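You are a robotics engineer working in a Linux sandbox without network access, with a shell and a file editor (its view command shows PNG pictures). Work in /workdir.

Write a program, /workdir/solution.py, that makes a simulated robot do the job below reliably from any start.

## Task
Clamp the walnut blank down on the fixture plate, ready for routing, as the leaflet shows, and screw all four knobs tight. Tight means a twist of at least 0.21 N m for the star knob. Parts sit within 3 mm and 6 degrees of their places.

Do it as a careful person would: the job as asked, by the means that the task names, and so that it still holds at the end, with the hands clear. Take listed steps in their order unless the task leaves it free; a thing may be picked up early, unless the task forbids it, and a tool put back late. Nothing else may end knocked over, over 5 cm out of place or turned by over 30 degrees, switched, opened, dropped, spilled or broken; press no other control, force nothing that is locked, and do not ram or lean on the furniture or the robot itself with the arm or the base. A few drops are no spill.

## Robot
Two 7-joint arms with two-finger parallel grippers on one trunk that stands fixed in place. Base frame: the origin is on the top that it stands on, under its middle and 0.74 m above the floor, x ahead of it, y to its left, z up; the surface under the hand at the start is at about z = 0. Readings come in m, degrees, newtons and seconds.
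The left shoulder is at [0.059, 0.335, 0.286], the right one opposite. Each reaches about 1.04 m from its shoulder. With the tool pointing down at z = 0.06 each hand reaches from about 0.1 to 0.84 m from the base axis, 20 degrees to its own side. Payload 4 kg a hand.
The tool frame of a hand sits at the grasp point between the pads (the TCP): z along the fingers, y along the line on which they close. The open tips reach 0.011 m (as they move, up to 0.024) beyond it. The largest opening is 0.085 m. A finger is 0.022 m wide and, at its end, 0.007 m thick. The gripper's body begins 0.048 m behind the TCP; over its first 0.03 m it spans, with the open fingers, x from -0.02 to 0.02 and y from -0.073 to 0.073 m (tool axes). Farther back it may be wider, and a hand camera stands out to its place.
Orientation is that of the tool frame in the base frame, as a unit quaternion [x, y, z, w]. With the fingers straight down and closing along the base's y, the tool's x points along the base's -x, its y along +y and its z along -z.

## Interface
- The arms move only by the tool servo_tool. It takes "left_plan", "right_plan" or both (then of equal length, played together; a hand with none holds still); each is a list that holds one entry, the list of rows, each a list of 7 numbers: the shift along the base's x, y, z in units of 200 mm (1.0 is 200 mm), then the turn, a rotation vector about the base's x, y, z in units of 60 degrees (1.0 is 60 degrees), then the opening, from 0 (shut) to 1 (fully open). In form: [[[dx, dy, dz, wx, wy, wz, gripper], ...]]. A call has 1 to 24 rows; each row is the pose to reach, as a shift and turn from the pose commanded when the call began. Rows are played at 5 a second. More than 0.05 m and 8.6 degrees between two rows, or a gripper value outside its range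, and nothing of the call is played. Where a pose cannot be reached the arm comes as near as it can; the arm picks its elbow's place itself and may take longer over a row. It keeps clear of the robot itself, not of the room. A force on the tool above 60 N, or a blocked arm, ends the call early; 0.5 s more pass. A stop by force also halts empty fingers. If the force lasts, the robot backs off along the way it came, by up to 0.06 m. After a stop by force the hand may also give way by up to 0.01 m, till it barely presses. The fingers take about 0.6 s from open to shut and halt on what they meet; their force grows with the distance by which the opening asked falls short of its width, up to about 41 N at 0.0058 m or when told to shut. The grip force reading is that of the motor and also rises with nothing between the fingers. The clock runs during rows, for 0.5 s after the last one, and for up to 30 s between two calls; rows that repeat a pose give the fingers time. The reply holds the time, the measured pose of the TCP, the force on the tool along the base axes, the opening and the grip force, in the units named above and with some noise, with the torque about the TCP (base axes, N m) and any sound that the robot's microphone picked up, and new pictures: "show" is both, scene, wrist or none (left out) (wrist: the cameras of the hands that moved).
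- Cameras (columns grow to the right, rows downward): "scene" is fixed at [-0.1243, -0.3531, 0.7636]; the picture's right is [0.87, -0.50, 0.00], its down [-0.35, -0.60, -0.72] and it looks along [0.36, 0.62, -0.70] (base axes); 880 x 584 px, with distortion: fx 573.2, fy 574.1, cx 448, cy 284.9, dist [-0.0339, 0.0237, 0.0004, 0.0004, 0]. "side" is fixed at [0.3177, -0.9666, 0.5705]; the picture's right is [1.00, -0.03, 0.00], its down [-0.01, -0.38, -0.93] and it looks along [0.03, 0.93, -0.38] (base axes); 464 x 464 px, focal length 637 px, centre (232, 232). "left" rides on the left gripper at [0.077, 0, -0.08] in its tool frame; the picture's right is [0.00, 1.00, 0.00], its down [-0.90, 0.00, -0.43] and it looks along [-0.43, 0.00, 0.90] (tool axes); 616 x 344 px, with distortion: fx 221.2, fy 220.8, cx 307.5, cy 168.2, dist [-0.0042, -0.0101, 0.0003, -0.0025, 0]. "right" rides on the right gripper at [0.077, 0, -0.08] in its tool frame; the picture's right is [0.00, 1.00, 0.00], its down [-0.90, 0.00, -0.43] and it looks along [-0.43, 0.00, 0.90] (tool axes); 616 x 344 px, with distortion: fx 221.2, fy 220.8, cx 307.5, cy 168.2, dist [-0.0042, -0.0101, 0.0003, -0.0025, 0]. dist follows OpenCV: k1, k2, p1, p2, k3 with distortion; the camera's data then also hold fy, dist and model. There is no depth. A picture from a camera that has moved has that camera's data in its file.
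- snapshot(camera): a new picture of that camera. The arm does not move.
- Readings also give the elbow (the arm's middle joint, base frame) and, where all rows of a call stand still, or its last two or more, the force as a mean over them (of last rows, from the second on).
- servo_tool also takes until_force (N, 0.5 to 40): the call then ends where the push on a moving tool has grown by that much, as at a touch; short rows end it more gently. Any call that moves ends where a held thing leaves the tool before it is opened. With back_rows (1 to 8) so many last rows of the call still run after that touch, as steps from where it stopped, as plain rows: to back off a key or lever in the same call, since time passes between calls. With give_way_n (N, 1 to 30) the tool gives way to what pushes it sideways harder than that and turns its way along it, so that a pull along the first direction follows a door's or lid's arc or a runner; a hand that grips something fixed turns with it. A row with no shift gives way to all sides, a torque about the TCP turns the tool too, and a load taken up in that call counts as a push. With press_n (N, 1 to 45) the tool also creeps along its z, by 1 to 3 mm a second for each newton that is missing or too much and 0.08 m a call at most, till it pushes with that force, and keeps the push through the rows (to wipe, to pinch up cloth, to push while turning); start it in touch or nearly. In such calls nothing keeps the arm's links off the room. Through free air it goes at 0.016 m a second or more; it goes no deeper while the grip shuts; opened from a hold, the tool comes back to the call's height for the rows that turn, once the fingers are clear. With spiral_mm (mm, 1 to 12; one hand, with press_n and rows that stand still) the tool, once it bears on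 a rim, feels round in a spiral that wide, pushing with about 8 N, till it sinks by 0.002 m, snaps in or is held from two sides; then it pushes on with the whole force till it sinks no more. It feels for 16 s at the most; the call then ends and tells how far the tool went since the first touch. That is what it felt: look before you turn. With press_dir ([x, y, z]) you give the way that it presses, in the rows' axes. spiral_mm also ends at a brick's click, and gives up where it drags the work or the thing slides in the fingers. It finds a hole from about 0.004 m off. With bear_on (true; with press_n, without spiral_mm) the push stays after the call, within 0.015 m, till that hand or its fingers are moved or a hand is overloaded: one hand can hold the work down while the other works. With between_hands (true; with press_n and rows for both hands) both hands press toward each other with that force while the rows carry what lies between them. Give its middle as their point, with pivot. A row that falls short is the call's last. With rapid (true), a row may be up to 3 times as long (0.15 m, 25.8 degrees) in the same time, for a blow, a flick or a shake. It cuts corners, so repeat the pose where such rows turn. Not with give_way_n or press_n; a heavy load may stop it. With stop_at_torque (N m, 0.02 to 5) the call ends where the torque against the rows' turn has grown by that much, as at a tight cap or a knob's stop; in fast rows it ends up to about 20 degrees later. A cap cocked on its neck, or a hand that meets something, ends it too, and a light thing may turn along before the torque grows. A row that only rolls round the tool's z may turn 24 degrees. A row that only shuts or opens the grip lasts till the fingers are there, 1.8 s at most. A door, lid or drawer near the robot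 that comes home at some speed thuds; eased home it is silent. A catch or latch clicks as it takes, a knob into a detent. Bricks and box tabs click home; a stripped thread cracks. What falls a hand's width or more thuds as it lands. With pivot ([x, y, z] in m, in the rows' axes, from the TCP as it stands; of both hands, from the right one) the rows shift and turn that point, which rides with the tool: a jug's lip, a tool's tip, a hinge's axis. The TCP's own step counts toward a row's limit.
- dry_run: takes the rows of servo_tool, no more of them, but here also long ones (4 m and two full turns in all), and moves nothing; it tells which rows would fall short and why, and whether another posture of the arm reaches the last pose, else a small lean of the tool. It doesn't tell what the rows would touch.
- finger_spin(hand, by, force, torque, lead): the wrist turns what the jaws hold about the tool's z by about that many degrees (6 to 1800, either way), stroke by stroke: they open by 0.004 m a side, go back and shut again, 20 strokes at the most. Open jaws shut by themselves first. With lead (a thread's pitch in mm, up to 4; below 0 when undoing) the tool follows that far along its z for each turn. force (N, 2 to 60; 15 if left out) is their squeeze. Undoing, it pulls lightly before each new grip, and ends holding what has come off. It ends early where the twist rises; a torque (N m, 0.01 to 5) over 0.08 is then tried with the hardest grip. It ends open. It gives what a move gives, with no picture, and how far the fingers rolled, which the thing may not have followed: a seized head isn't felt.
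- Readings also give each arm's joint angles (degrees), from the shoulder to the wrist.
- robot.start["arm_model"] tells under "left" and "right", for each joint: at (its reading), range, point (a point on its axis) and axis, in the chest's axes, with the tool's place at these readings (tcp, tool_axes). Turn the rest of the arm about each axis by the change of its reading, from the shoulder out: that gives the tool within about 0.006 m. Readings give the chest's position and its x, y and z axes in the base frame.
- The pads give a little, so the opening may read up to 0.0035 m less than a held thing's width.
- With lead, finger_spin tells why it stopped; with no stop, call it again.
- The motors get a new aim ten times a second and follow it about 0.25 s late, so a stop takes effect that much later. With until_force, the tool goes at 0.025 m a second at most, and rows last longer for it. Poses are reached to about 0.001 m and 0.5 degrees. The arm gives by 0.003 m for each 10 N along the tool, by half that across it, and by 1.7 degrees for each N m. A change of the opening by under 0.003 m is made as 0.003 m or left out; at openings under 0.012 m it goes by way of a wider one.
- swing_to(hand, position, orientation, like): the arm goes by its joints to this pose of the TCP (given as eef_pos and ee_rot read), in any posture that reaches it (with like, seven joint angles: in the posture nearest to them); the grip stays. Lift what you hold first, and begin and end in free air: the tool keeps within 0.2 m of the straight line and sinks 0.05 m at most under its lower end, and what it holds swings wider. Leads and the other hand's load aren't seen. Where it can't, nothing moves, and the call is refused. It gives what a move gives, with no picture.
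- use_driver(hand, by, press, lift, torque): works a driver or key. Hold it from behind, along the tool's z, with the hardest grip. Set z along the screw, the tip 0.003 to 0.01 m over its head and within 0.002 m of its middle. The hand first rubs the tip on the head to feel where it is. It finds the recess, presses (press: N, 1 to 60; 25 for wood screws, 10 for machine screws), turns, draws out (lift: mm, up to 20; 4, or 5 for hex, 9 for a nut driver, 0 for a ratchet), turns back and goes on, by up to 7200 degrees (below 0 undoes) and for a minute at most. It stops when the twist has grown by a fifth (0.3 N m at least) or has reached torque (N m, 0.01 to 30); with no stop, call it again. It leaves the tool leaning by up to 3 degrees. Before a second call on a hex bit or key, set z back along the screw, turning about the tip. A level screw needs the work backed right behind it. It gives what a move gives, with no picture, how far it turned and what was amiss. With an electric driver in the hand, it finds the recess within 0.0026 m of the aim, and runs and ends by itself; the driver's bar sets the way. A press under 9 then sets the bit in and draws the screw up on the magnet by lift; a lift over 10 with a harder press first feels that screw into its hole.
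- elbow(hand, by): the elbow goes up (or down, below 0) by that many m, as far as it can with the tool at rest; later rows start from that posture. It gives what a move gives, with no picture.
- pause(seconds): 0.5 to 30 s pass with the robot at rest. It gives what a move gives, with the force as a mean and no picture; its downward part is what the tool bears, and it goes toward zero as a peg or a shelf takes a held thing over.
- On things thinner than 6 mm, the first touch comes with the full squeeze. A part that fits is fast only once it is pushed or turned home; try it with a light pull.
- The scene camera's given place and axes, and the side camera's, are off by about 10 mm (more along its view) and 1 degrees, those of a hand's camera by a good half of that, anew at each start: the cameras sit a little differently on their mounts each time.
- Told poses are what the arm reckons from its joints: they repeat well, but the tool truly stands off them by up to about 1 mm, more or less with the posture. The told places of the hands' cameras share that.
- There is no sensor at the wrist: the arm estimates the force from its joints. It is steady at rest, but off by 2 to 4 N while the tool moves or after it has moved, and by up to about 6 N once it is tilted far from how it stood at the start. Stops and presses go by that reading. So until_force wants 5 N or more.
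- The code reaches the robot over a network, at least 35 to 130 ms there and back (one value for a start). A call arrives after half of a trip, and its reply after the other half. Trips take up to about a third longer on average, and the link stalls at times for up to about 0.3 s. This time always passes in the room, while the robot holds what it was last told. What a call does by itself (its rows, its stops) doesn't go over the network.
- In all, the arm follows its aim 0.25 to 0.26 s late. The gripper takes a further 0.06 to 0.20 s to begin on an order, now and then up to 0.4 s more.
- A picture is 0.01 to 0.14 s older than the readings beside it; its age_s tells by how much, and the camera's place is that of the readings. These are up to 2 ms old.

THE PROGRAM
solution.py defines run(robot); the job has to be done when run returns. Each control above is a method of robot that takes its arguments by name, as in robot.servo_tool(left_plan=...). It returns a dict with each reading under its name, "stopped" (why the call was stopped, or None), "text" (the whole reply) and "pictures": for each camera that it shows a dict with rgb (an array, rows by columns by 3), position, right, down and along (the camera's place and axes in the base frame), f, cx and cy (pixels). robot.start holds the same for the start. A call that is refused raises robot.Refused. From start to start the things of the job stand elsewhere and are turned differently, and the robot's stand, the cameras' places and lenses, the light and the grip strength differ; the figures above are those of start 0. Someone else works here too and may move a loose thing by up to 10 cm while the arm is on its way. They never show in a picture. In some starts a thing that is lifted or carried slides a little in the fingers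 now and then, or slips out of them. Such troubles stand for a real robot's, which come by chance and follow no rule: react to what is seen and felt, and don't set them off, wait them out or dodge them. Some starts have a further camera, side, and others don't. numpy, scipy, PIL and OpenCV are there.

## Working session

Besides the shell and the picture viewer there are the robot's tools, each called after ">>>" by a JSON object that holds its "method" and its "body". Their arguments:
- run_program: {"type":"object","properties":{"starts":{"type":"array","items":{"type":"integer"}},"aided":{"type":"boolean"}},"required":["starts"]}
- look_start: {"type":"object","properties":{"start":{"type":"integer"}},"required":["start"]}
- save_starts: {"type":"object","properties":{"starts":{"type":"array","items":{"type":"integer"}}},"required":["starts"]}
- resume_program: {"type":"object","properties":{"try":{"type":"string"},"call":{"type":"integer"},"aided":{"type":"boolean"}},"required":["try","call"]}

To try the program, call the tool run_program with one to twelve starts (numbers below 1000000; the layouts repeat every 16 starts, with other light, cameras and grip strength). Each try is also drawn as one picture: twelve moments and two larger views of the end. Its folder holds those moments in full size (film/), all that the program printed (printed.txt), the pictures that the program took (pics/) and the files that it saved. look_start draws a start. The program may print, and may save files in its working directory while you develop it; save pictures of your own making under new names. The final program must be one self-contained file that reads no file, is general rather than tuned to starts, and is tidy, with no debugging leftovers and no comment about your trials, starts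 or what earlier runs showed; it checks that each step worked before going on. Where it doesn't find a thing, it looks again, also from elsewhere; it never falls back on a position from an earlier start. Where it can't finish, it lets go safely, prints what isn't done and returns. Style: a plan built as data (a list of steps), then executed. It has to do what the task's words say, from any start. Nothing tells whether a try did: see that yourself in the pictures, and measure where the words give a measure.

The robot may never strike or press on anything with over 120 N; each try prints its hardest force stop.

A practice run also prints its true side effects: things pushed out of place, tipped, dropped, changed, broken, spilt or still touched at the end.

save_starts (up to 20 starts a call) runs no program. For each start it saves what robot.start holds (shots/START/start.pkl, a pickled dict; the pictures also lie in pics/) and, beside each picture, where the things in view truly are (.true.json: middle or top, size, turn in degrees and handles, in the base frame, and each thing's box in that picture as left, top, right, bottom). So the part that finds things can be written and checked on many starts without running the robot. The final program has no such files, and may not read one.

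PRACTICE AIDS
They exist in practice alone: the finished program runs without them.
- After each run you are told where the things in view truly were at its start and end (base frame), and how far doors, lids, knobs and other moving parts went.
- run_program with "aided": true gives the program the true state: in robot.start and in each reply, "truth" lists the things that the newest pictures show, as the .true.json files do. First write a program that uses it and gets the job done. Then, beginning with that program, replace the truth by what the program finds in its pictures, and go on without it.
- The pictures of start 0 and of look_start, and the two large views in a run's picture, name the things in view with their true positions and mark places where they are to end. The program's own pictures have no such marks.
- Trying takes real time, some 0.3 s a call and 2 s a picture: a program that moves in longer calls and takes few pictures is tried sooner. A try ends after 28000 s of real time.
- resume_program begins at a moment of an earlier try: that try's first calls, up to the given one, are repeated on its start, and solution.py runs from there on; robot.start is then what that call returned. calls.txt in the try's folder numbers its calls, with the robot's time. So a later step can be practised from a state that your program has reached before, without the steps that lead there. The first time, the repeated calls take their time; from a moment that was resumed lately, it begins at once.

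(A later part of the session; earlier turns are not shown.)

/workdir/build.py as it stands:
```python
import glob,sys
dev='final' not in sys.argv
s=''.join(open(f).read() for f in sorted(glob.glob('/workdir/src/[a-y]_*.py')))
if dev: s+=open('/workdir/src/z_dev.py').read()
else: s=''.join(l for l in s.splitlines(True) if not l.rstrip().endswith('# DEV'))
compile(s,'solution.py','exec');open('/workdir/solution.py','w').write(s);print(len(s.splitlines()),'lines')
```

View /workdir/runs/028_start193/film.png

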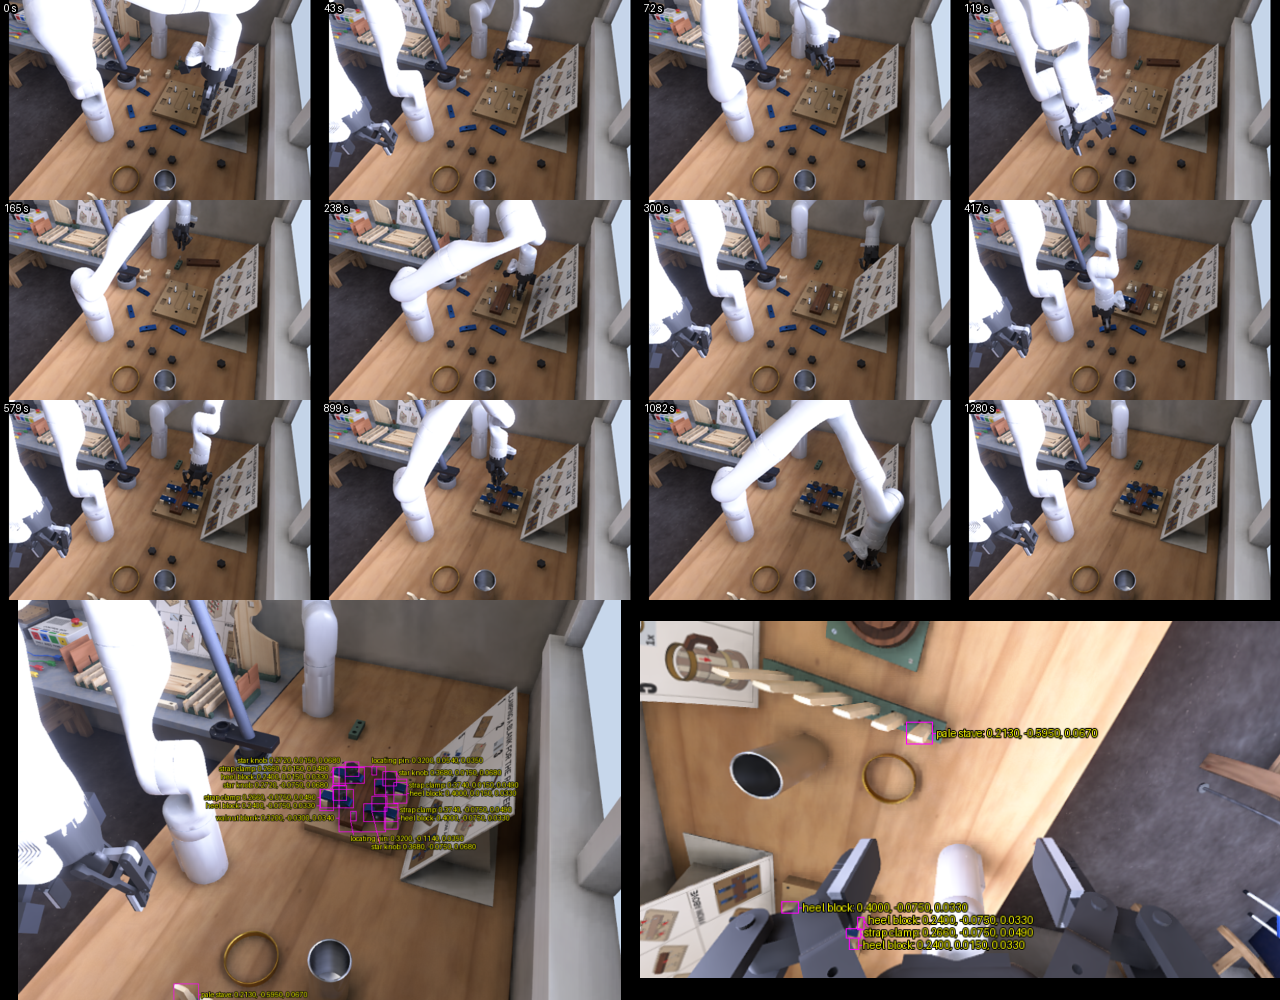

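```bash
cd /workdir && python3 build.py final && sed -n 60,420p solution.py
```

```text
2300 lines


def carry(frame, points):
    return np.asarray(points) @ frame[:3, :3].T + frame[:3, 3]


def shifted(frame, by):
    return pose(frame[:3, 3] + by, frame[:3, :3])


def raised(frame, height):
    return shifted(frame, UP * height)


def nudged(frame, step):
    """The frame after a small shift and turn (six numbers) along its own axes."""
    return frame @ pose(step[:3], turn(step[3:]))


def difference(frame, other):
    """The six numbers that nudge frame onto other."""
    between = inverse(frame) @ other
    return np.r_[between[:3, 3], turn_vector(between[:3, :3])]


def flat_distance(a, b):
    return float(np.linalg.norm(a[:2, 3] - b[:2, 3]))


def unit(vectors):
    return vectors / np.maximum(np.linalg.norm(vectors, axis=-1, keepdims=True), 1e-12)


def wrap(angle):
    return (angle + np.pi) % (2 * np.pi) - np.pi


def pointing_down(yaw, tilt=0.0):
    """Tool axes with the fingers down, turned about the upright and leaning about the closing line."""
    return turn(UP * yaw) @ turn([0, tilt, 0]) @ np.diag([-1.0, 1.0, -1.0])


# ---------------------------------------------------------------- kinematics

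class Chain:
    """The joints of one arm."""

    def __init__(self, model, chest):
        self.home = np.radians(model["at"])
        self.limits = np.radians(model["range"])
        self.points = np.array(model["point"]) + chest
        self.axes = unit(np.array(model["axis"]))
        axes = Rotation.from_matrix(np.array(model["tool_axes"]).T).as_matrix()
        self.tool = pose(np.array(model["tcp"]) + chest, axes)
        self.shoulder = np.r_[self.points[0, :2], self.points[1, 2]]
        self.upper = np.linalg.norm(self.points[3] - self.points[1])
        self.fore = np.linalg.norm(self.points[5] - self.points[3])
        self.hand = np.linalg.norm(self.tool[:3, 3] - self.points[5])

    def forward(self, joints):
        """Tool poses, and each joint's point and axis, for rows of joint angles."""
        joints = np.atleast_2d(joints)
        frame = np.tile(np.eye(4), (len(joints), 1, 1))
        points, axes = [], []
        for k, (point, axis) in enumerate(zip(self.points, self.axes)):
            points.append(frame[:, :3, :3] @ point + frame[:, :3, 3])
            axes.append(frame[:, :3, :3] @ axis)
            step = np.tile(np.eye(4), (len(joints), 1, 1))
            step[:, :3, :3] = turn(np.outer(joints[:, k] - self.home[k], axis))
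            step[:, :3, 3] = point - step[:, :3, :3] @ point
            frame = frame @ step
        return frame @ self.tool, np.stack(points, 1), np.stack(axes, 1)

    def links(self, joints):
        """The foot, shoulder, elbow, wrist and a point over the palm, for rows of joint angles."""
        tools, points, _ = self.forward(joints)
        foot = points[:, 0] * [1, 1, 0]
        return np.stack([foot, points[:, 1], points[:, 3], points[:, 5], tools[:, :3, 3] - 0.1 * tools[:, :3, 2]], 1)

    def approach(self, joints, tools, free=(1, 1, 1, 1, 1, 1, 1)):
        """The joint angles after the least step of the free joints toward the tool poses, and the misses before it."""
        now, points, axes = self.forward(joints)
        miss = np.c_[tools[:, :3, 3] - now[:, :3, 3], turn_vector(tools[:, :3, :3] @ now[:, :3, :3].transpose(0, 2, 1))]
        slopes = np.concatenate([np.cross(axes, now[:, None, :3, 3] - points), axes], 2) * np.array(free)[:, None]
        step = np.linalg.solve(slopes @ slopes.transpose(0, 2, 1) + 1e-5 * np.eye(7), slopes @ miss[..., None])[..., 0]
        return joints + np.clip(step, -0.5, 0.5), np.linalg.norm(miss, axis=1)

    def room(self, joints):
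        """How far rows of joint angles stay from their limits, and from a straight elbow or wrist."""
        room = np.minimum(joints - self.limits[:, 0], self.limits[:, 1] - joints).min(1)
        return np.minimum(room, np.minimum(joints[:, 3], joints[:, 5]) - 15 * DEG)

    def follow(self, joints, tools):
        """The joint angles with which the arm passes the tool poses. It moves them least, so its elbow drifts."""
        rows = [np.atleast_2d(joints)]
        for tool in tools:
            rows.append(self.approach(self.approach(rows[-1], tool[None])[0], tool[None])[0])
        return np.vstack(rows[1:])

    def solve(self, tools):
        """Joint angles for the tool poses with the elbow upright, and the room that they leave."""
        tools = np.asarray(tools).reshape(-1, 4, 4)
        wrist = tools[:, :3, 3] - self.hand * tools[:, :3, 2] - self.shoulder
        reach = np.clip(np.linalg.norm(wrist, axis=1), 0.15, self.upper + self.fore - 0.002)
        bend = np.arccos((reach ** 2 - self.upper ** 2 - self.fore ** 2) / (2 * self.upper * self.fore))
        lean = np.arctan2(np.hypot(wrist[:, 0], wrist[:, 1]), wrist[:, 2])
        joints = np.zeros((len(tools), 7))
        joints[:, 0] = np.arctan2(wrist[:, 1], wrist[:, 0]) * self.axes[0, 2]
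        joints[:, 1] = lean - np.arctan2(self.fore * np.sin(bend), self.upper + self.fore * np.cos(bend))
        joints[:, 3] = bend
        joints[:, 5] = np.maximum(np.pi - joints[:, 1] - bend, 0.5)
        now, _, axes = self.forward(joints)
        sine = np.sum(np.cross(now[:, :3, 0], tools[:, :3, 0]) * axes[:, 6], 1)
        joints[:, 6] = np.arctan2(sine, np.sum(now[:, :3, 0] * tools[:, :3, 0], 1))
        for _ in range(10):
            joints, miss = self.approach(joints, tools, (1, 1, 0, 1, 1, 1, 1))
        joints = wrap(joints)
        return joints, np.where(miss < 1e-3, self.room(joints), -1.0)


# ---------------------------------------------------------------- shapes

class Solid:
    """A convex body: the points p with planes @ (p, 1) <= 0."""

    def __init__(self, corners, planes=None):
        self.corners = np.asarray(corners, float).reshape(-1, 3)
        if planes is None:
            planes = np.unique(ConvexHull(self.corners).equations.round(6), axis=0)
        self.planes = planes
        self.middle = (self.corners.min(0) + self.corners.max(0)) / 2
        self.radius = np.linalg.norm(self.corners - self.middle, axis=1).max()

    def at(self, frame):
        return Solid(carry(frame, self.corners), self.planes @ inverse(frame))

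    def distance(self, points):
        """A lower bound of the distance, below zero inside."""
        return (points @ self.planes[:, :3].T + self.planes[:, 3]).max(-1)

    def crossing(self, starts, steps, grow=0.0):
        """Where the lines start + t * step enter and leave, as values of t."""
        outside = starts @ self.planes[:, :3].T + self.planes[:, 3] - grow
        rate = steps @ self.planes[:, :3].T
        rate = np.where(np.abs(rate) < 1e-9, 1e-9, rate)
        t = -outside / rate
        return np.where(rate < 0, t, -np.inf).max(-1), np.where(rate > 0, t, np.inf).min(-1)

    def hides(self, eye, points, grow=0.0):
        rays, hidden = points - eye, np.zeros(len(points), bool)
        along = np.clip(rays @ (self.middle - eye) / np.sum(rays * rays, 1), 0, 1)
        near = np.sum((eye + along[:, None] * rays - self.middle) ** 2, 1) < (self.radius + 2 * MM) ** 2
        if near.any():
            enter, leave = self.crossing(eye, rays[near], grow)
            hidden[near] = (enter < leave) & (enter < 1) & (leave > 0)
        return hidden


class Shape:
    """Points along a thing's edges, with the faces that meet there, and its convex bodies."""

    def __init__(self, slack=0.4 * MM):
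        self.rows, self.solids, self.slack = [], [], slack

    def edge(self, a, b, face, other, spacing, dark_inside=False):
        count = max(1, round(np.linalg.norm(b - a) / spacing))
        weight = np.linalg.norm(b - a) / count
        for t in (np.arange(count) + 0.5) / count:
            self.rows.append(np.r_[a + t * (b - a), unit(b - a), face, other, dark_inside, weight])

    def loft(self, rings, spacing=2.5 * MM, solid=True):
        """A body through the rings, each of them anticlockwise seen from the next."""
        rings = np.asarray(rings, float)
        ahead = np.roll(rings, -1, 1)
        axis = unit(np.cross(rings[0], ahead[0]).sum(0))
        faces = unit(np.cross(ahead[1:] - rings[:-1], rings[1:] - ahead[:-1]))
        bands = np.concatenate([np.broadcast_to(-axis, rings[:1].shape), faces,
                                np.broadcast_to(axis, rings[:1].shape)])
        for i, k in itertools.product(range(len(rings)), range(rings.shape[1])):
            self.edge(rings[i, k], ahead[i, k], bands[i, k], bands[i + 1, k], spacing)
            if i:
                self.edge(rings[i - 1, k], rings[i, k], faces[i - 1, k - 1], faces[i - 1, k], spacing)
        if solid:
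            self.solids.append(Solid(rings))
        return self

    def opening(self, ring, spacing=2.5 * MM):
        """The rim of a dark hollow, anticlockwise seen from outside."""
        ahead = np.roll(ring, -1, 0)
        face = unit(np.cross(ring, ahead).sum(0))
        for a, b in zip(ring, ahead):
            self.edge(a, b, face, face, spacing, True)
        return self

    def finish(self):
        rows = np.array(self.rows)
        self.points, self.tangents = rows[:, 0:3], rows[:, 3:6]
        self.faces, self.others = rows[:, 6:9], rows[:, 9:12]
        self.hollow, self.lengths = rows[:, 12] > 0, rows[:, 13]
        self.crease = np.sum(self.faces * self.others, 1) < 0.6
        self.corners = np.vstack([solid.corners for solid in self.solids])
        self.middle = (self.corners.min(0) + self.corners.max(0)) / 2
        self.radius = np.linalg.norm(self.corners - self.middle, axis=1).max()
        return self

    def at(self, frame):
        return [solid.at(frame) for solid in self.solids]

    def outline(self, eye):
        """The edge points seen from eye (in the shape's frame), and which of them lie on its contour."""
        sight = eye - self.points
        front, other = np.sum(self.faces * sight, 1) > 0, np.sum(self.others * sight, 1) > 0
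        contour = front != other
        chosen = np.flatnonzero(contour | (front & other & (self.crease | self.hollow)))
        for solid in self.solids:
            chosen = chosen[~solid.hides(eye, self.points[chosen], -self.slack)]
        return chosen, contour[chosen]


def circle(radius, z, x=0.0, y=0.0, count=24, lobe=0.0):
    """A ring given in millimetres; lobe is the height of its six waves."""
    angles = np.arange(count) * 2 * np.pi / count
    radii = radius + lobe * np.cos(6 * angles)
    return np.c_[x + radii * np.cos(angles), y + radii * np.sin(angles), np.full(count, z)] * MM


def oblong(half_x, half_y, z, x=0.0, y=0.0):
    return np.array([[x + i * half_x, y + j * half_y, z] for i, j in ((1, 1), (-1, 1), (-1, -1), (1, -1))]) * MM


def slab(half_x, half_y, low, high, x=0.0, y=0.0):
    return [oblong(half_x, half_y, z, x, y) for z in (low, high)]


def extruded(profile, half_width):
    """Two rings from an anticlockwise (x, z) profile in millimetres, drawn along y."""
    return [np.array([[x, y, z] for x, z in profile]) * MM for y in (half_width, -half_width)]


# Sizes in millimetres, in the plate's frame: x runs along the straps, y along the blank.
PLATE_TOP, PIN_DEPTH, POCKET_DEPTH, STUD_TOP, BLANK_HEIGHT, STRAP_HEIGHT = 24, 14, 7, 61.5, 19, 12
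PIN_Y, STUD_X, STUD_Y, POCKET_X = 84, 48, 45, 80
HOLDER_PINS, HOLDER_FLOOR = 26, 4
CORNERS = ((1, 1), (-1, -1), (1, -1), (-1, 1))


def plate_shape():
    shape = Shape().loft(slab(104.7, 124.8, 0, PLATE_TOP), 7 * MM)
    for i, j in CORNERS:
        shape.opening(oblong(10.6, 20.6, PLATE_TOP, i * POCKET_X, j * STUD_Y), 3.5 * MM)
        for radius, top in ((4.3, STUD_TOP), (8.5, PLATE_TOP + 0.5)):
            shape.solids.append(Solid([circle(radius, z, i * STUD_X, j * STUD_Y, 10) for z in (PLATE_TOP, top)]))
    for j in (1, -1):
        shape.opening(circle(6.2, PLATE_TOP, 0, j * PIN_Y, 16))
    return shape.finish()


def blank_shape():
    shape = Shape().loft(slab(100, 28, 0, BLANK_HEIGHT), 4 * MM)
    for x in (PIN_Y, -PIN_Y):
        shape.opening(circle(6.5, BLANK_HEIGHT, x, 0, 16)).opening(circle(6.5, 0, x, 0, 16)[::-1])
    return shape.finish()


def block_shape():
    half = [(18.5, 0), (20, 1.5), (20, 33), (14.5, 33), (12.8, 31), (12.8, 26)]
    shape = Shape().loft(extruded(half + [(-x, z) for x, z in half[::-1]], 10), 2 * MM, solid=False)
    shape.solids = [Solid(slab(20, 10, 0, 26)), Solid(slab(3.3, 10, 20, 33, 16.7)), Solid(slab(3.3, 10, 20, 33, -16.7))]
    shape.slack = 1.2 * MM
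    return shape.finish()


def strap_shape():
    """The origin is under the hole, and the nose points along x."""
    shape = Shape().loft(extruded([(-44, 0), (31, 0), (31, 4), (17, STRAP_HEIGHT), (-44, STRAP_HEIGHT)], 12))
    return shape.opening(circle(4.7, STRAP_HEIGHT, count=14)).opening(circle(4.7, 0, count=14)[::-1]).finish()


def knob_shape():
    head = [circle(radius, z, count=48, lobe=lobe)
            for radius, z, lobe in ((13, 11.5, 0), (15.4, 13, 1.3), (15.4, 24, 1.3), (13, 27, 1.2))]
    shape = Shape(1.3 * MM).loft(head, solid=False).loft([circle(9, 0), circle(9, 11.5)])
    shape.solids.append(Solid([ring[np.isin(np.arange(48) % 8, (0, 1, 7))] for ring in head]))
    return shape.finish()


def pin_shape():
    return Shape().loft([circle(r, z) for r, z in ((5, 0), (6, 1.5), (6, 48.5), (5, 50))], 2 * MM).finish()


def pin_top_shape():
    """A standing pin mirrors its surroundings, and only its flat end shows well."""
    return Shape().loft([circle(5.5, z) for z in (49.6, 49.8)], 1.5 * MM).finish()


def holder_shape():
    """The block that holds the pins, with its screw and their ends."""
    shape = Shape().loft(slab(40, 14, 0, 17))
    for radius, z, x in [(3.6, 17, 0)] + [(5.5, HOLDER_FLOOR + 49.6, side * HOLDER_PINS) for side in (1, -1)]:
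        shape.loft([circle(radius, z + k, x, count=16) for k in (0, 0.2)], solid=False)
    return shape.finish()


def leaflet_shape():
    """The origin is in the middle of the lower edge, and the sheet leans back along x."""
    return Shape().loft(extruded([(0, 0), (193, 0), (147, 264), (144, 265)], 211), 8 * MM).finish()


SHAPES = {"plate": plate_shape(), "blank": blank_shape(), "block": block_shape(), "strap": strap_shape(),
          "knob": knob_shape(), "pin": pin_shape(), "pin top": pin_top_shape(), "holder": holder_shape(),
          "leaflet": leaflet_shape()}


# ---------------------------------------------------------------- the robot's own shape

OPEN = 0.085
CAMERA = np.array([0.077, 0.0, -0.08])      # where a hand's camera is meant to sit, in the tool's frame


def tip_reach(gap):
    """How far the fingertips stand beyond the tool's origin: they advance as they close."""
    return np.sqrt(0.0571 ** 2 - (gap / 2 - 0.005) ** 2) - 0.0325


def finger_solids(gap):
    """The fingers and their links in the tool's frame."""
    half, tip = gap / 2 / MM, tip_reach(gap) / MM
    crank = 63 + 0.14 * half
    outlines = [(11, [(half, tip), (half + 7, tip), (half + 13, tip - 22), (half + 13, tip - 38), (half, tip - 38)]),
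                (13.5, [(half + 2, tip - 38), (half + 14, tip - 34), (half + 31, tip - 47), (half + 31, tip - 57),
                        (half + 2, tip - 52)]),
                (19.5, [(half + 2, tip - 44), (half + 12, tip - 42), (20, -82), (6, -76)]),
                (13.5, [(half + 19, tip - 53), (half + 31, tip - 48), (crank + 4, -76), (crank, -95), (30, -95)])]
    return [Solid(np.array([[x, side * y, z] for x in (width, -width) for y, z in outline]) * MM)
            for side in (1, -1) for width, outline in outlines]


def rod(a, b, radius):
    """An eight-sided body round the line from a to b."""
    along = unit(b - a)
    across = unit(np.cross(along, [0.6, 0.64, 0.48]))
    ring = turn(np.outer(np.arange(8) * np.pi / 4, along)) @ across * radius * 1.08
    return Solid(np.vstack([a + ring, b + ring]))


PALM = Solid(np.vstack([oblong(20, 30, -64), oblong(31, 38, -84),
                        circle(40, -110, count=12), circle(42, -150, count=12)]))
HOUSINGS = [Solid(slab(17, 22, -118, -72, 90)), Solid(slab(25, 12, -140, -105, 60)),
            Solid(slab(19, 22, -148, -98, -57)), Solid(slab(24, 46, -195, -145, 64)),
            Solid([circle(46, z, count=12) for z in (-150, -350)])]
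MAST = (np.array([0.0, 0.0, 0.1]), np.array([-0.18, 0.0, 0.8]), 0.02)
TRUNK = [Solid([circle(48, 0, count=16), circle(48, 50, count=16)]), Solid(slab(35, 30, 50, 90)),
         Solid(slab(88, 26, 82, 104, -18)), rod(*MAST)]
ARM_RADIUS, ELBOW_RADIUS = 0.05, 0.075


# ---------------------------------------------------------------- pictures

class View:
    """One picture of a hand camera. mounts maps each hand to its camera's correction."""
```

```bash
cd /workdir && sed -n 421,980p solution.py
```

```text
    def __init__(self, picture, hand, tool, gap, mounts, arms=()):
        self.hand, self.tool, self.gap, self.mounts = hand, tool, gap, mounts
        self.rgb = np.ascontiguousarray(picture["rgb"][..., :3])
        self.image = cv2.GaussianBlur(self.rgb.astype(np.float32), (0, 0), 0.7)
        axes = np.array([picture["right"], picture["down"], picture["along"]]).T
        self.told = pose(carry(tool, CAMERA), Rotation.from_matrix(axes).as_matrix())
        self.focal = np.array([picture["f"], picture.get("fy", picture["f"])])
        self.centre = np.array([picture["cx"], picture["cy"]])
        self.lens = np.array(picture.get("dist", np.zeros(5)), float)
        self.size = np.array(self.rgb.shape[1::-1])
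        self.fingers = [solid.at(tool) for solid in finger_solids(gap) + [PALM]]
        self.robot = self.fingers + TRUNK + list(arms)

    @property
    def camera(self):
        return nudged(self.told, self.mounts[self.hand])

    def project(self, points):
        """Pixel positions of the points, and whether each lies within the picture."""
        local = carry(inverse(self.camera), points)
        depth = np.maximum(local[..., 2], 1e-3)
        x, y = np.clip(local[..., 0] / depth, -1.8, 1.8), np.clip(local[..., 1] / depth, -1.1, 1.1)
        k1, k2, p1, p2, k3 = self.lens
        r2 = x * x + y * y
        radial = 1 + r2 * (k1 + r2 * (k2 + r2 * k3))
        pixels = np.stack([x * radial + 2 * p1 * x * y + p2 * (r2 + 2 * x * x),
                           y * radial + p1 * (r2 + 2 * y * y) + 2 * p2 * x * y], -1) * self.focal + self.centre
        return pixels, (local[..., 2] > 0.02) & np.all((pixels > 3) & (pixels < self.size - 4), -1)

    def on_level(self, pixels, height):
        """The points at that height which the pixels show."""
        matrix = np.array([[self.focal[0], 0, self.centre[0]], [0, self.focal[1], self.centre[1]], [0, 0, 1]])
        flat = cv2.undistortPoints(np.asarray(pixels, float).reshape(-1, 1, 2), matrix, self.lens)[:, 0]
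        camera = self.camera
        rays = np.c_[flat, np.ones(len(flat))] @ camera[:3, :3].T
        return camera[:3, 3] + rays * ((height - camera[2, 3]) / np.minimum(rays[:, 2], -0.05))[:, None]

    def sees(self, points, blockers=()):
        """Which points lie in the picture and are hidden neither by the robot nor by the blockers."""
        seen, eye = self.project(points)[1], self.camera[:3, 3]
        for solid in self.robot:
            seen &= ~solid.hides(eye, points, 0.8 * MM)
        for solid in blockers:
            seen &= ~solid.hides(eye, points, 0.0)
        return seen

    def covered(self, solids, grow=0):
        """A mask of the pixels that the solids cover."""
        mask, camera = np.zeros(self.rgb.shape[:2], np.uint8), inverse(self.camera)
        for solid in solids:
            corners = solid.corners[carry(camera, solid.corners)[:, 2] > 0.005]
            if len(corners) >= 3:
                pairs = corners[np.linspace(0, len(corners) - 1, min(len(corners), 16)).astype(int)]
                points = np.vstack([corners, ((pairs[:, None] + pairs) / 2).reshape(-1, 3)])
                cv2.fillConvexPoly(mask, cv2.convexHull(self.project(points)[0].round().astype(np.int32)), 1)
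        return cv2.dilate(mask, np.ones((2 * grow + 1,) * 2, np.uint8)) > 0


def sample(image, pixels, how=cv2.INTER_LINEAR):
    """The image's values at a 2-D grid of pixel positions."""
    pixels = pixels.astype(np.float32)
    return cv2.remap(image, pixels[..., 0], pixels[..., 1], how, borderMode=cv2.BORDER_REPLICATE)


def edge_normals(view, points, tangents):
    """Pixel positions of edge points, and unit normals to the left of the edge seen from outside."""
    pixels = view.project(points)[0]
    along = (view.project(points + 1e-4 * tangents)[0] - pixels) / 1e-4
    return pixels, unit(np.c_[along[:, 1], -along[:, 0]]), np.linalg.norm(along, axis=1)


def find_edges(view, pixels, normals, hollow, reach):
    """The offset along each normal of the best edge within reach pixels, and that edge's contrast."""
    steps = np.arange(-reach - 1.5, reach + 1.51, 0.5)
    line = pixels[:, None] + steps[:, None] * normals[:, None]
    sideways = np.c_[-normals[:, 1], normals[:, 0]][:, None]
    profile = sum(sample(view.image, line + k * sideways, cv2.INTER_CUBIC) for k in (-0.8, 0, 0.8)) / 3
    slope = profile[:, 2:] - profile[:, :-2]
    strength = np.where(hollow[:, None], -slope.sum(2) / np.sqrt(3), np.linalg.norm(slope, axis=2))
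    before, here, after = strength[:, :-2], strength[:, 1:-1], strength[:, 2:]
    peaks = np.where((here >= before) & (here >= after), np.maximum(here, 0), 0)
    best = np.argmax(np.sqrt(peaks) * np.exp(-0.5 * (steps[2:-2] / reach) ** 2), 1)[:, None]
    before, here, after, peak = (np.take_along_axis(a, best, 1)[:, 0] for a in (before, here, after, peaks))
    return steps[2:-2][best[:, 0]] + 0.25 * (before - after) / np.minimum(before - 2 * here + after, -1e-6), peak


@dataclass
class Fit:
    pose: np.ndarray
    support: float      # share of the visible edges that the picture bears out
    visible: float      # share of the edges that are in sight
    information: np.ndarray


def fit(shape, start, views, spread, axes=None, blockers=(), reaches=(5, 3, 2, 1.5, 1.5)):
    """Move the shape until its edges lie on those of the pictures.

    spread holds the expected shifts and turns along the axes of the frame axes.
    """
    axes = pose(carry(start, shape.middle)) if axes is None else axes
    local, prior = inverse(axes) @ start, np.diag(1 / np.square(spread))
    step, normal, support, visible = np.zeros(6), prior, 0.0, 0.0
    for reach in reaches:
        now = nudged(axes, step) @ local
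        slopes, misses, weights, lengths, whole = [], [], [], [], 1e-9
        for view in views:
            camera = view.camera
            chosen, _ = shape.outline(carry(inverse(now), camera[:3, 3]))
            whole += shape.lengths[chosen].sum()
            chosen = chosen[view.sees(carry(now, shape.points[chosen]), blockers)]
            if not len(chosen):
                continue
            points = carry(now, shape.points[chosen])
            pixels, normals, scale = edge_normals(view, points, shape.tangents[chosen] @ now[:3, :3].T)
            offsets, contrast = find_edges(view, pixels, normals, shape.hollow[chosen], reach)
            seen = carry(inverse(camera), points)
            pull = normals * view.focal / seen[:, 2:]
            pull = np.c_[pull, -np.sum(pull * seen[:, :2], 1) / seen[:, 2]] @ camera[:3, :3].T @ axes[:3, :3]
            slopes.append(np.c_[pull, np.cross(carry(inverse(axes), points) - step[:3], pull)])
            misses.append(offsets)
            lengths.append(np.c_[shape.lengths[chosen], shape.lengths[chosen] * scale])
            weights.append(np.clip((contrast - 2.5) / 8, 0, 1))
        if not slopes:
            return Fit(now, 0.0, 0.0, prior)
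        slopes, misses, weights, lengths = map(np.concatenate, (slopes, misses, weights, lengths))
        share = np.minimum(lengths[:, 1] / 4, 1)
        change = np.zeros(6)
        for _ in range(4):
            trust = weights * share / (1 + ((misses - slopes @ change) / (0.3 * reach)) ** 2) ** 2 / 0.4 ** 2
            normal = slopes.T @ (trust[:, None] * slopes) + prior
            change = np.linalg.solve(normal, slopes.T @ (trust * misses) - prior @ step)
        step = step + change
        agree = np.clip(2 * weights, 0, 1) * np.exp(-0.5 * ((misses - slopes @ change) / 0.7) ** 2)
        support, visible = float(agree @ lengths[:, 1] / lengths[:, 1].sum()), lengths[:, 0].sum() / whole
    return Fit(nudged(axes, step) @ local, support, visible, normal)


def spread(x, y, z, about_x, about_y, about_z):
    """Expected shifts in millimetres and turns in degrees, as fit takes them."""
    return np.r_[np.array([x, y, z]) * MM, np.array([about_x, about_y, about_z]) * DEG]


LYING = spread(10, 10, 0.7, 0.2, 0.2, 20)


def gradient(view):
    """The picture's gradient, at each pixel from the colour that changes most."""
    gx, gy = (cv2.Sobel(view.image, cv2.CV_32F, *d, scale=1 / 8) for d in ((1, 0), (0, 1)))
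    best = np.argmax(gx * gx + gy * gy, 2)[..., None]
    both = np.concatenate([np.take_along_axis(g, best, 2) for g in (gx, gy)], 2)
    return both / np.sqrt(np.sum(both * both, 2, keepdims=True) + 4.0 ** 2)


def match(shape, frame, view, shifts, colour=None, blockers=()):
    """How well the picture bears out the shape at frame, moved by each of the shifts, from 0 to 1.

    colour is a map of how well each pixel suits the thing.
    """
    chosen, contour = shape.outline(carry(inverse(frame), view.camera[:3, 3]))
    seen = view.sees(carry(frame, shape.points[chosen]), blockers)
    if seen.sum() < max(6, 0.3 * len(seen)):
        return np.zeros(len(shifts))
    chosen, contour = chosen[seen][::1 + seen.sum() // 120], contour[seen][::1 + seen.sum() // 120]
    points, middle = carry(frame, shape.points[chosen]), carry(frame, shape.middle)
    _, normals, scale = edge_normals(view, points, shape.tangents[chosen] @ frame[:3, :3].T)
    weights = scale * shape.lengths[chosen] * np.where(contour | shape.hollow[chosen], 1, 0.5)
    across = np.sum(sample(gradient(view), view.project(points + shifts[:, None])[0]) * normals, 2)
    score = np.where(shape.hollow[chosen], -across * np.abs(across), across ** 2) @ weights / weights.sum()
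    if colour is None:
        return score
    inner = middle + 0.75 * (points - middle)
    return 0.65 * score + 0.35 * sample(colour, view.project(inner + shifts[:, None])[0]).mean(1)


def search(shape, start, view, within, yaws, colour=None):
    """The best score and pose of the shape near start, shifted level by up to within and turned by one of yaws."""
    middle = carry(start, shape.middle)
    pitch = 1.2 * np.linalg.norm(view.camera[:3, 3] - middle) / view.focal[0]
    span = np.arange(-(within // pitch), within // pitch + 1) * pitch
    shifts = np.array([[x, y, 0] for x in span for y in span])
    best = (0.0, start)
    for yaw in yaws:
        now = pose(middle, turn(UP * yaw)) @ shifted(start, -middle)
        scores = match(shape, now, view, shifts, colour)
        if scores.max() > best[0]:
            best = (float(scores.max()), shifted(now, shifts[np.argmax(scores)]))
    return best


def best_shift(shape, frame, view, along, low, high, blockers=()):
    """How far from frame the picture shows the shape along a direction, between low and high. In doubt it is zero."""
    shifts, across = np.arange(low, high, 0.5 * MM), np.linalg.svd([along])[2][1:]
    aside = np.array(list(itertools.product((-1, 0, 1), repeat=2))) @ across * 0.6 * MM
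    scores = match(shape, frame, view, (shifts[:, None, None] * along + aside).reshape(-1, 3), None, blockers)
    scores = scores.reshape(len(shifts), -1).max(1) + 0.01
    return shifts[np.argmax(scores * (1 + 0.25 * np.exp(-(shifts / (2 * MM)) ** 2)))]


def sight_plate(view, start, within, yaws):
    """The plate as one view shows it, allowing for a camera that is nearer or farther than told."""
    shape, sight = SHAPES["plate"], start[:3, 3] - view.camera[:3, 3]
    matches = [search(shape, shifted(start, sight * k), view, within, yaws) for k in np.arange(-4, 5) * 0.022]
    fits = [fit(shape, rough, [view], spread(8, 8, 6, 1, 1, 2), rough, (), (4, 3, 2, 1.5, 1.5))
            for _, rough in sorted(matches, key=lambda match: -match[0])[:3]]
    return max(fits, key=lambda seen: seen.support)


def level(frame):
    return flat_pose(*frame[:2, 3], yaw=np.arctan2(frame[1, 0], frame[0, 0]))


def calibrate(sightings, plate):
    """A hand camera's correction, the plate's pose and the doubt left, from (told camera, plate fit) pairs."""
    terms = []
    for told, seen in sightings:
        lever = np.eye(6)
        lever[:3, 3:] = np.cross(np.eye(3), -carry(inverse(seen.pose), told[:3, 3]))
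        noise = lever @ np.diag(spread(0.15, 0.15, 0.15, 0.04, 0.04, 0.04) ** 2) @ lever.T
        weight = np.linalg.inv(np.linalg.cholesky(np.linalg.inv(seen.information) + noise))
        terms.append((told, inverse(told) @ seen.pose, weight))
    prior = np.r_[spread(7, 7, 12, 0.8, 0.8, 0.8), spread(30, 30, 0.3, 0.08, 0.08, 10)]

    def misses(x):
        guess = nudged(level(plate), x[6:])
        rows = [weight @ difference(guess, nudged(told, x[:6]) @ seen) for told, seen, weight in terms]
        return np.concatenate(rows + [x / prior])

    result = least_squares(misses, np.zeros(12), x_scale=MM, loss="soft_l1", f_scale=2.0)
    doubt = np.sqrt(np.diag(np.linalg.inv(result.jac.T @ result.jac)))[:3].max()
    return result.x[:6], nudged(level(plate), result.x[6:]), doubt


# ---------------------------------------------------------------- finding things

class Grid:
    """Level cells over the bench: rows run along x and columns along y."""

    def __init__(self, pitch, low=(-0.14, -0.85), high=(0.86, 1.2)):
        self.pitch, self.low = pitch, np.array(low)
        self.shape = tuple(np.ceil((np.array(high) - low) / pitch).astype(int))

    def points(self, height):
        cells = np.moveaxis(np.indices(self.shape), 0, -1)
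        return np.concatenate([self.place(cells), np.full(self.shape + (1,), height)], -1)

    def place(self, cells):
        return self.low + (np.asarray(cells) + 0.5) * self.pitch

    def cells(self, points):
        cells = np.clip((points[..., :2] - self.low) / self.pitch, 0, np.array(self.shape) - 1).astype(int)
        return cells[..., 0], cells[..., 1]


def find_plate(views):
    """The plate's pose, found by the dark pattern of its pockets and holes, or None."""
    grid, found = Grid(3 * MM), []
    pattern = Grid(3 * MM, (-0.105, -0.105), (0.105, 0.105)).points(0)
    for view in views:
        pixels, inside = view.project(grid.points(PLATE_TOP * MM))
        shade = sample(np.log(view.image.sum(2) + 30), pixels)
        dents = np.clip(cv2.morphologyEx(shade, cv2.MORPH_BLACKHAT, np.ones((11, 11))), 0, 0.35) * inside
        dents += 0.03 * (np.indices(grid.shape).sum(0) % 2)  # a faint chequer keeps blank areas from matching
        matches = []
        for yaw in np.arange(-90, 90, 6) * DEG:
            x, y = np.abs(pattern @ turn(UP * yaw) / MM).transpose(2, 0, 1)[:2]
            dark = (np.abs(x - POCKET_X) < 10.6) & (np.abs(y - STUD_Y) < 20.6) | (np.hypot(x, y - PIN_Y) < 6.2)
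            match = cv2.matchTemplate(dents.astype(np.float32), dark.astype(np.float32), cv2.TM_CCOEFF_NORMED)
            cell = np.unravel_index(np.argmax(match), match.shape)
            matches.append((match[cell], flat_pose(*grid.place(np.add(cell, (len(dark) - 1) / 2)), yaw=yaw)))
        match, start = max(matches, key=lambda item: item[0])
        if match > 0.35:
            seen = sight_plate(view, start, 0.006, np.arange(-4, 5, 2) * DEG)
            sight = seen.pose[:3, 3] - view.camera[:3, 3]
            found.append((seen.support * seen.visible, shifted(seen.pose, -sight * seen.pose[2, 3] / sight[2])))
< truncated lines 276-296 >
...(np.float32)


def colour_map(view, kind):
    """How well each pixel's colour suits that kind of thing, from 0 to 1."""
    red, blue, light = tints(view)
    grey = blue - red
    if kind == "strap":
        return ramp(grey, 0.85, 1.25)
    if kind == "knob":
        return ramp(grey, 0.25, 0.42) * ramp(grey, 1.1, 0.9) * ramp(light, 0.1, -0.2) * ramp(red + blue, -0.12, -0.03)
    if kind == "pin":
        return ramp(grey, 0.25, 0.45) * ramp(grey, 1.2, 1.0) * ramp(red + blue, -0.15, -0.05)
    if kind == "holder":
        return ramp(red + blue, -0.04, -0.14) * ramp(red, -0.22, -0.32) * ramp(grey, 1.2, 1.0)
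    if kind == "blank":
        return ramp(red + blue, 0.04, 0.13) * ramp(grey, 0.3, 0.15) * ramp(light, 0.05, -0.1)
    width = 0.1 * view.focal[0] / view.camera[2, 3]
    small = cv2.resize(view.rgb[..., 2], None, fx=15 / width, fy=15 / width, interpolation=cv2.INTER_AREA)
    around = cv2.resize(cv2.medianBlur(small, 15), tuple(view.size)).astype(np.float32)
    paler = ramp(np.log((view.image[..., 2] + 8) / (around + 8)), 0.08, 0.28)
    return paler * ramp(grey, 0.02, 0.16) * ramp(grey, 0.75, 0.55)


def mosaic(views, maps, grid, height, blockers=()):
    """The mean of the views' maps over the cells of a level, and how many views see each cell."""
    points, total, count = grid.points(height), 0.0, 0.0
    for view, values in zip(views, maps):
        pixels, inside = view.project(points)
        hidden = view.covered(view.robot + list(blockers), 1).astype(np.float32)
        seen = inside & (sample(hidden, pixels) < 0.5)
        total, count = total + seen * sample(values, pixels), count + seen
    return (total / np.maximum(count, 1)).astype(np.float32), count


def peaks(values, apart, least, most):
    """Up to most cells of the highest values above least, at least apart cells from each other."""
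    values, found = values.copy(), []
    while len(found) < most and values.max() > least:
        found.append(np.unravel_index(np.argmax(values), values.shape))
        cv2.circle(values, (int(found[-1][1]), int(found[-1][0])), round(apart), -1.0, -1)
    return found


@dataclass(eq=False)
class Thing:
    kind: str
    pose: np.ndarray
    score: float = 1.0
    fallen: bool = False    # it may lie any way up
    leaning: bool = False   # its tilt is known only roughly

    @property
    def shape(self):
        return SHAPES[self.kind]

    @property
    def middle(self):
        return carry(self.pose, self.shape.middle)

    def solids(self):
        return self.shape.at(self.pose)

    def looks(self):
        """The shape by which pictures show it, and that shape's pose."""
        if self.kind != "pin" or abs(self.pose[2, 2]) < 0.9:
            return self.shape, self.pose
        return SHAPES["pin top"], self.pose if self.pose[2, 2] > 0 else self.pose @ SYMMETRIES["pin"][-1]

    def appear_at(self, frame):
        """Move it so that the shape by which pictures show it stands at frame."""
        self.pose = frame @ inverse(self.looks()[1]) @ self.pose

    def overlaps(self, solids):
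        """Whether it reaches well into one of the solids."""
        points = carry(self.pose, self.shape.middle + np.vstack([k * (self.shape.points[::4] - self.shape.middle)
                                                                 for k in (0.2, 0.6)]))
        return any(np.mean(solid.distance(points) < 0) > 0.1 for solid in solids)


def inner_colour(thing, views, blockers=()):
    """How well the pixels inside the thing's outline suit its colour."""
    shape, values = thing.shape, []
    for view in views:
        points = carry(thing.pose, shape.middle + 0.7 * (shape.points[::3] - shape.middle))
        points = points[view.sees(points, blockers) & (points[:, 2] >= thing.middle[2])]
        if len(points):
            values.extend(sample(colour_map(view, thing.kind), view.project(points)[0][None])[0])
    return float(np.mean(values)) if values else 0.0


def best_views(views, middle, radius, blockers=(), most=4):
    """The views that show the place most fully, nearly and squarely, the best first."""
    ring = middle + circle(0.7 * radius / MM, 0, count=12)
    ranks = [view.sees(ring, blockers).mean() ** 3 * unit(view.camera[:3, 3] - middle)[2]
             / np.linalg.norm(view.camera[:3, 3] - middle) for view in views]
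    return [views[k] for k in np.argsort(ranks)[::-1][:most] if ranks[k] > 0.2 * max(ranks)]


# For each kind: the radius of its patch of colour, the reach of the search round it, and the turns to try.
LOOKS = {"strap": (0.014, 0.018, np.arange(0, 360, 10)), "knob": (0.012, 0.009, np.arange(0, 60, 12)),
         "blank": (0.05, 0.03, np.arange(0, 180, 6)), "holder": (0.022, 0.021, np.arange(0, 180, 8)),
         "block": (0.012, 0.012, np.arange(0, 180, 12))}


def find_things(kind, views, likely, blockers=(), most=8):
    """Things of that kind which stand upright on the bench, the best first. likely weighs places from 0 to 1."""
    shape, grid, (radius, within, yaws) = SHAPES[kind], Grid(3 * MM), LOOKS[kind]
    height = 0.85 * shape.corners[:, 2].max()
    colour, _ = mosaic(views, [colour_map(view, kind) for view in views], grid, height, blockers)
    colour *= likely(grid.points(height)) > 0
    heat = cv2.GaussianBlur(colour, (0, 0), 0.6 * radius / grid.pitch)
    heat -= 0.7 * cv2.GaussianBlur(colour, (0, 0), 2.5 * radius / grid.pitch)
    found = []
    for cell in peaks(heat * likely(grid.points(height)), (shape.radius + 0.006) / grid.pitch, 0.1, most):
        start = flat_pose(*(grid.place(cell) - shape.middle[:2]))
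        good = best_views(views, carry(start, shape.middle), shape.radius, blockers)
        if good:
            for tried in (yaws, np.array([-4, 0, 4])):
                _, start = search(shape, start, good[0], within, tried * DEG, colour_map(good[0], kind))
            found.append(judge(kind, start, good, blockers))
            found[-1].score *= float(likely(found[-1].middle))
    return sorted(found, key=lambda thing: -thing.score)


def judge(kind, start, views, blockers=(), fallen=False):
    """The thing fitted to the views, scored by its edges and its colour. Half turns that look alike are tried too."""
    shape, middle = SHAPES[kind], carry(start, SHAPES[kind].middle)
    axes = {"strap": (UP, X, Y) if fallen else (UP,), "block": (X,) * fallen, "knob": (X,) * fallen}.get(kind, ())
    starts = [start] + [start @ pose(shape.middle, turn(axis * np.pi)) @ pose(-shape.middle) for axis in axes]
    fits = [fit(shape, frame, views, LYING, None, blockers, (3, 2, 1.5, 1.5)) for frame in starts]
    seen = max(fits, key=lambda seen: seen.support + 0.03 * fallen * (seen is fits[0]))
    thing = Thing(kind, raised(seen.pose, middle[2] - carry(seen.pose, shape.middle)[2]))
    thing.score = seen.support * min(1.0, 0.3 + inner_colour(thing, views, blockers)) * min(1.0, 0.4 + seen.visible)
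    return thing


class Patches:
    """Where a view shows the colour of a kind of part, leaving out the robot and known solids of like colour."""

    def __init__(self, view, kind, known):
        colour = colour_map(view, kind)
        if kind == "knob":
            colour = np.maximum(colour, ramp(tints(view)[1], -0.3, -0.45))     # its brass boss
        if kind == "blank":
            colour = ramp(cv2.GaussianBlur(colour, (0, 0), 2.5), 0.25, 0.5)    # evens out the grain
        masks = [view.covered([solid], 2) for solid in known]
        self.view, self.heeded = view, ~view.covered(view.robot, 3)
        for mask in masks:
            self.heeded &= ~(mask & (colour[mask].sum() > 0.3 * mask.sum()))
        self.colour = cv2.morphologyEx(colour, cv2.MORPH_OPEN, np.ones((3, 3))) * self.heeded

    def rays(self, radius):
        """Directions from the camera to the patches that are of a size for a part of that radius."""
        _, _, stats, centres = cv2.connectedComponentsWithStats((self.colour > 0.5).astype(np.uint8))
        rays = self.view.on_level(centres, 0.0) - self.view.camera[:3, 3]
        sizes = np.sqrt(stats[:, cv2.CC_STAT_AREA]) * np.linalg.norm(rays, axis=1) / self.view.focal[0]
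        return unit(rays[(sizes > 0.22 * radius) & (sizes < 4 * radius)])

    def overlap(self, shape, frames, centre, radius):
        """For each pose, the share that the shape's silhouette and the colour round centre have in common."""
        view, middle = self.view, self.view.project(centre)[0]
        scale = 22 * np.linalg.norm(view.project(centre + radius * view.camera[:3, 0])[0] - middle) ** -1
        window = middle + (np.moveaxis(np.indices((64, 64))[::-1], 0, -1) - 32) / scale
        colour, heeded = (sample(a.astype(np.float32), window) for a in (self.colour, self.heeded))
        outlines = [view.project(solid.corners @ frames[:, :3, :3].transpose(0, 2, 1) + frames[:, None, :3, 3])[0]
                    for solid in shape.solids]
        outlines = [(outline - middle) * scale + 32 for outline in outlines]
        outlines = [(4 * (a - 0.5 * np.sign(a - a.mean(1, keepdims=True)))).round().astype(np.int32) for a in outlines]
        sums, layers = [], np.dstack([colour, heeded]).reshape(-1, 2)
        for hulls in zip(*outlines):
            mask = np.zeros((64, 64), np.float32)
            for hull in hulls:
                cv2.fillConvexPoly(mask, cv2.convexHull(hull), 1, shift=2)
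            sums.append(mask.reshape(-1) @ layers)
        both, inside = np.transpose(sums)
        return both / (inside + colour.sum() - both + 5)


def crossings(patches, radius):
    """Points at which rays to patches in two views meet, those that all the views bear out best first."""
    points = []
    for one, two in itertools.combinations(patches, 2):
        start, end = one.view.camera[:3, 3], two.view.camera[:3, 3]
        for a, b in itertools.product(one.rays(radius), two.rays(radius)):
            s, t = np.linalg.lstsq(np.c_[a, -b], end - start, rcond=None)[0]
            if np.linalg.norm(start + s * a - end - t * b) < 0.35 * radius and a @ b < 0.99:
                points.append((start + s * a + end + t * b) / 2)
    points = np.array([point for point in points if -0.005 < point[2] < 0.1]).reshape(-1, 3)
    if not len(points):
        return points
    colours = np.array([sample(cv2.GaussianBlur(each.colour, (0, 0), 4), each.view.project(points)[0][None])[0]
                        for each in patches])
    seen = np.array([each.view.sees(points) for each in patches])
    support = np.sum((colours - 0.35) * seen, 0)
    return points[np.argsort(-support)[:np.sum(support > 0.1)]]


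def silhouettes(kind, centre, floor, patches):
    """Poses of a part about centre whose silhouettes fill the patches: some flat on the floor, some any way round."""
    shape, chance = SHAPES[kind], np.random.default_rng(0)
    centred = pose(-shape.middle)

    def best(frames, keep):
        poses = frames.reshape(-1, 4, 4) @ centred
        scores = np.mean([each.overlap(shape, poses, centre, shape.radius) for each in patches], 0)
        ranks = np.argsort(-scores.reshape(frames.shape[:2]))[:, :keep]
        return frames[np.arange(len(frames))[:, None], ranks].reshape(-1, 4, 4)

    def varied(frames, sizes):
        return np.array([[frame] + [pose(frame[:3, 3] + step[:3], turn(step[3:]) @ frame[:3, :3])
                                    for step in chance.normal(size=(24, 6)) * sizes] for frame in frames])

    tumbled = Rotation.from_quat(chance.normal(size=(2500, 4))).as_matrix()
    tumbled = best(np.array([[pose(centre, rotation) for rotation in tumbled]]), 32)
    flat = best(np.array([[pose((*centre[:2], floor)) @ yaw @ rest @ inverse(centred) for yaw in quarter]
                          for rest in RESTS[kind] for quarter in np.split(np.array(turns(48)), 4)]), 1)
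    for size in (1.0, 0.5, 0.25):
        tumbled = best(varied(tumbled, size * np.r_[[0.1 * shape.radius] * 3, [6 * DEG] * 3]), 1)
        flat = best(varied(flat, size * np.r_[[0.1 * shape.radius] * 2, 0, 0, 0, 3 * DEG]), 1)
    flipped = [frame @ pose(rotation=turn(axis * np.pi)) for frame in best(tumbled[None], 5) for axis in np.eye(3)]
    return flat @ centred, np.concatenate([tumbled, flipped, best(flat[None], 4)]) @ centred


def fallen_at(kind, centre, patches, solids):
    """The part that best explains the patches round centre. A flat rest is favoured, and hanging in the air is not."""
    shape, things = SHAPES[kind], []
    spans = [solid.crossing(centre * [1, 1, 0], UP) for solid in solids]
    floor = max([0.0] + [top for bottom, top in spans if bottom < top < centre[2] + 0.003])
    flat, tumbled = silhouettes(kind, centre, floor, patches)
    starts = [(frame, spread(4, 4, 0.5, 0.2, 0.2, 5), 1.15) for frame in flat]
    starts += [(frame, spread(4, 4, 4, 5, 5, 5), 1.0) for frame in tumbled]
    if kind == "pin" and centre[2] > 0.042:     # the end of a standing pin
        starts.append((pose(centre - UP * 0.05), spread(3, 3, 3, 0.1, 0.1, 0.1), 1.15))
    for frame, loose, favour in starts:
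        thing = Thing(kind, frame, fallen=True, leaning=favour == 1 or kind == "pin")
        look, start = thing.looks()
        reaches = (8, 6) * (kind == "blank") + (4, 3, 2, 1.5)
        seen = fit(look, start, [each.view for each in patches], loose, None, (), reaches)
        thing.appear_at(seen.pose)
        overlap = np.mean([each.overlap(look, seen.pose[None], centre, shape.radius) for each in patches])
        points = carry(thing.pose, shape.points)
        aloft = min([abs(points[:, 2].min())] + [max(solid.distance(points).min(), 0) for solid in solids])
        thing.score = favour * seen.support * overlap ** 0.7 / (1 + (aloft / 0.008) ** 2)
        thing.pose = raised(thing.pose, max(-points[:, 2].min(), 0))
        if min(solid.distance(thing.middle) for solid in solids) > 0:
            things.append(thing)
    return max(things, key=lambda thing: thing.score, default=None)


def find_fallen(kind, views, likely, known):
    """A part of that kind, lying any way round on anything, as two or more views show it best; or None."""
    solids = [solid for thing in known for solid in thing.solids()]
    alike = [solid for thing in known if thing.kind == kind for solid in thing.solids()]
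    patches, found, tried = [Patches(view, kind, solids) for view in views], [], []
    centres = [thing.middle for thing in find_things(kind, views, likely, solids, 1)] if kind == "blank" else []
    centres += sorted(crossings(patches, SHAPES[kind].radius), key=lambda centre: -likely(centre).round(1))
    for centre in centres:
        seeing = [each for each in patches if each.view.sees(centre[None])[0]]
        apart = [np.linalg.norm(centre - other) - 0.008 for other in tried]
        apart += [solid.distance(centre) for solid in alike]
        if len(tried) < 5 and len(seeing) > 1 and likely(centre) and min(apart, default=1) > 0.005:
            tried.append(centre)
            found.append(fallen_at(kind, centre, seeing, solids))
```

```bash
cd /workdir && (python3 -m pyflakes solution.py 2>&1 | head); grep -nE "note\(|trace|DEV|truth|pickle|open\(|start [0-9]|trial|earlier run|TODO|XXX" solution.py | head; awk 'length>120' solution.py | wc -l; python3 - <<'E'
import ast,collections
src=open('solution.py').read(); t=ast.parse(src)
names=collections.Counter()
for n in ast.walk(t):
    if isinstance(n,ast.Name) and isinstance(n.ctx,ast.Load): names[n.id]+=1
    if isinstance(n,ast.Attribute) and isinstance(n.ctx,ast.Load): names[n.attr]+=1
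    if isinstance(n,ast.keyword) and n.arg: names[n.arg]+=0
for n in ast.walk(t):
    if isinstance(n,(ast.FunctionDef,ast.ClassDef)) and not names[n.name] and not n.name.startswith('__'): print('unused def',n.name)
for n in t.body:
    if isinstance(n,ast.Assign):
        for x in ast.walk(n):
            if isinstance(x,ast.Name) and isinstance(x.ctx,ast.Store) and not names[x.id]: print('unused const',x.id)
for f in ast.walk(t):
    if isinstance(f,ast.FunctionDef):
        st={x.id for x in ast.walk(f) if isinstance(x,ast.Name) and isinstance(x.ctx,ast.Store)}|{a.arg for a in f.args.args}
        ld={x.id for x in ast.walk(f) if isinstance(x,ast.Name) and isinstance(x.ctx,ast.Load)}
        u=st-ld-{'_','self'}
        if u: print(f.name,'unused locals',u)
for n in ast.walk(t):
    if isinstance(n,ast.Attribute) and isinstance(n.ctx,ast.Store) and not names[n.attr]: print('unused attr',n.attr)
E
```

```text
python3.13: No module named pyflakes
0
unused def run
add unused locals {'votes'}
```

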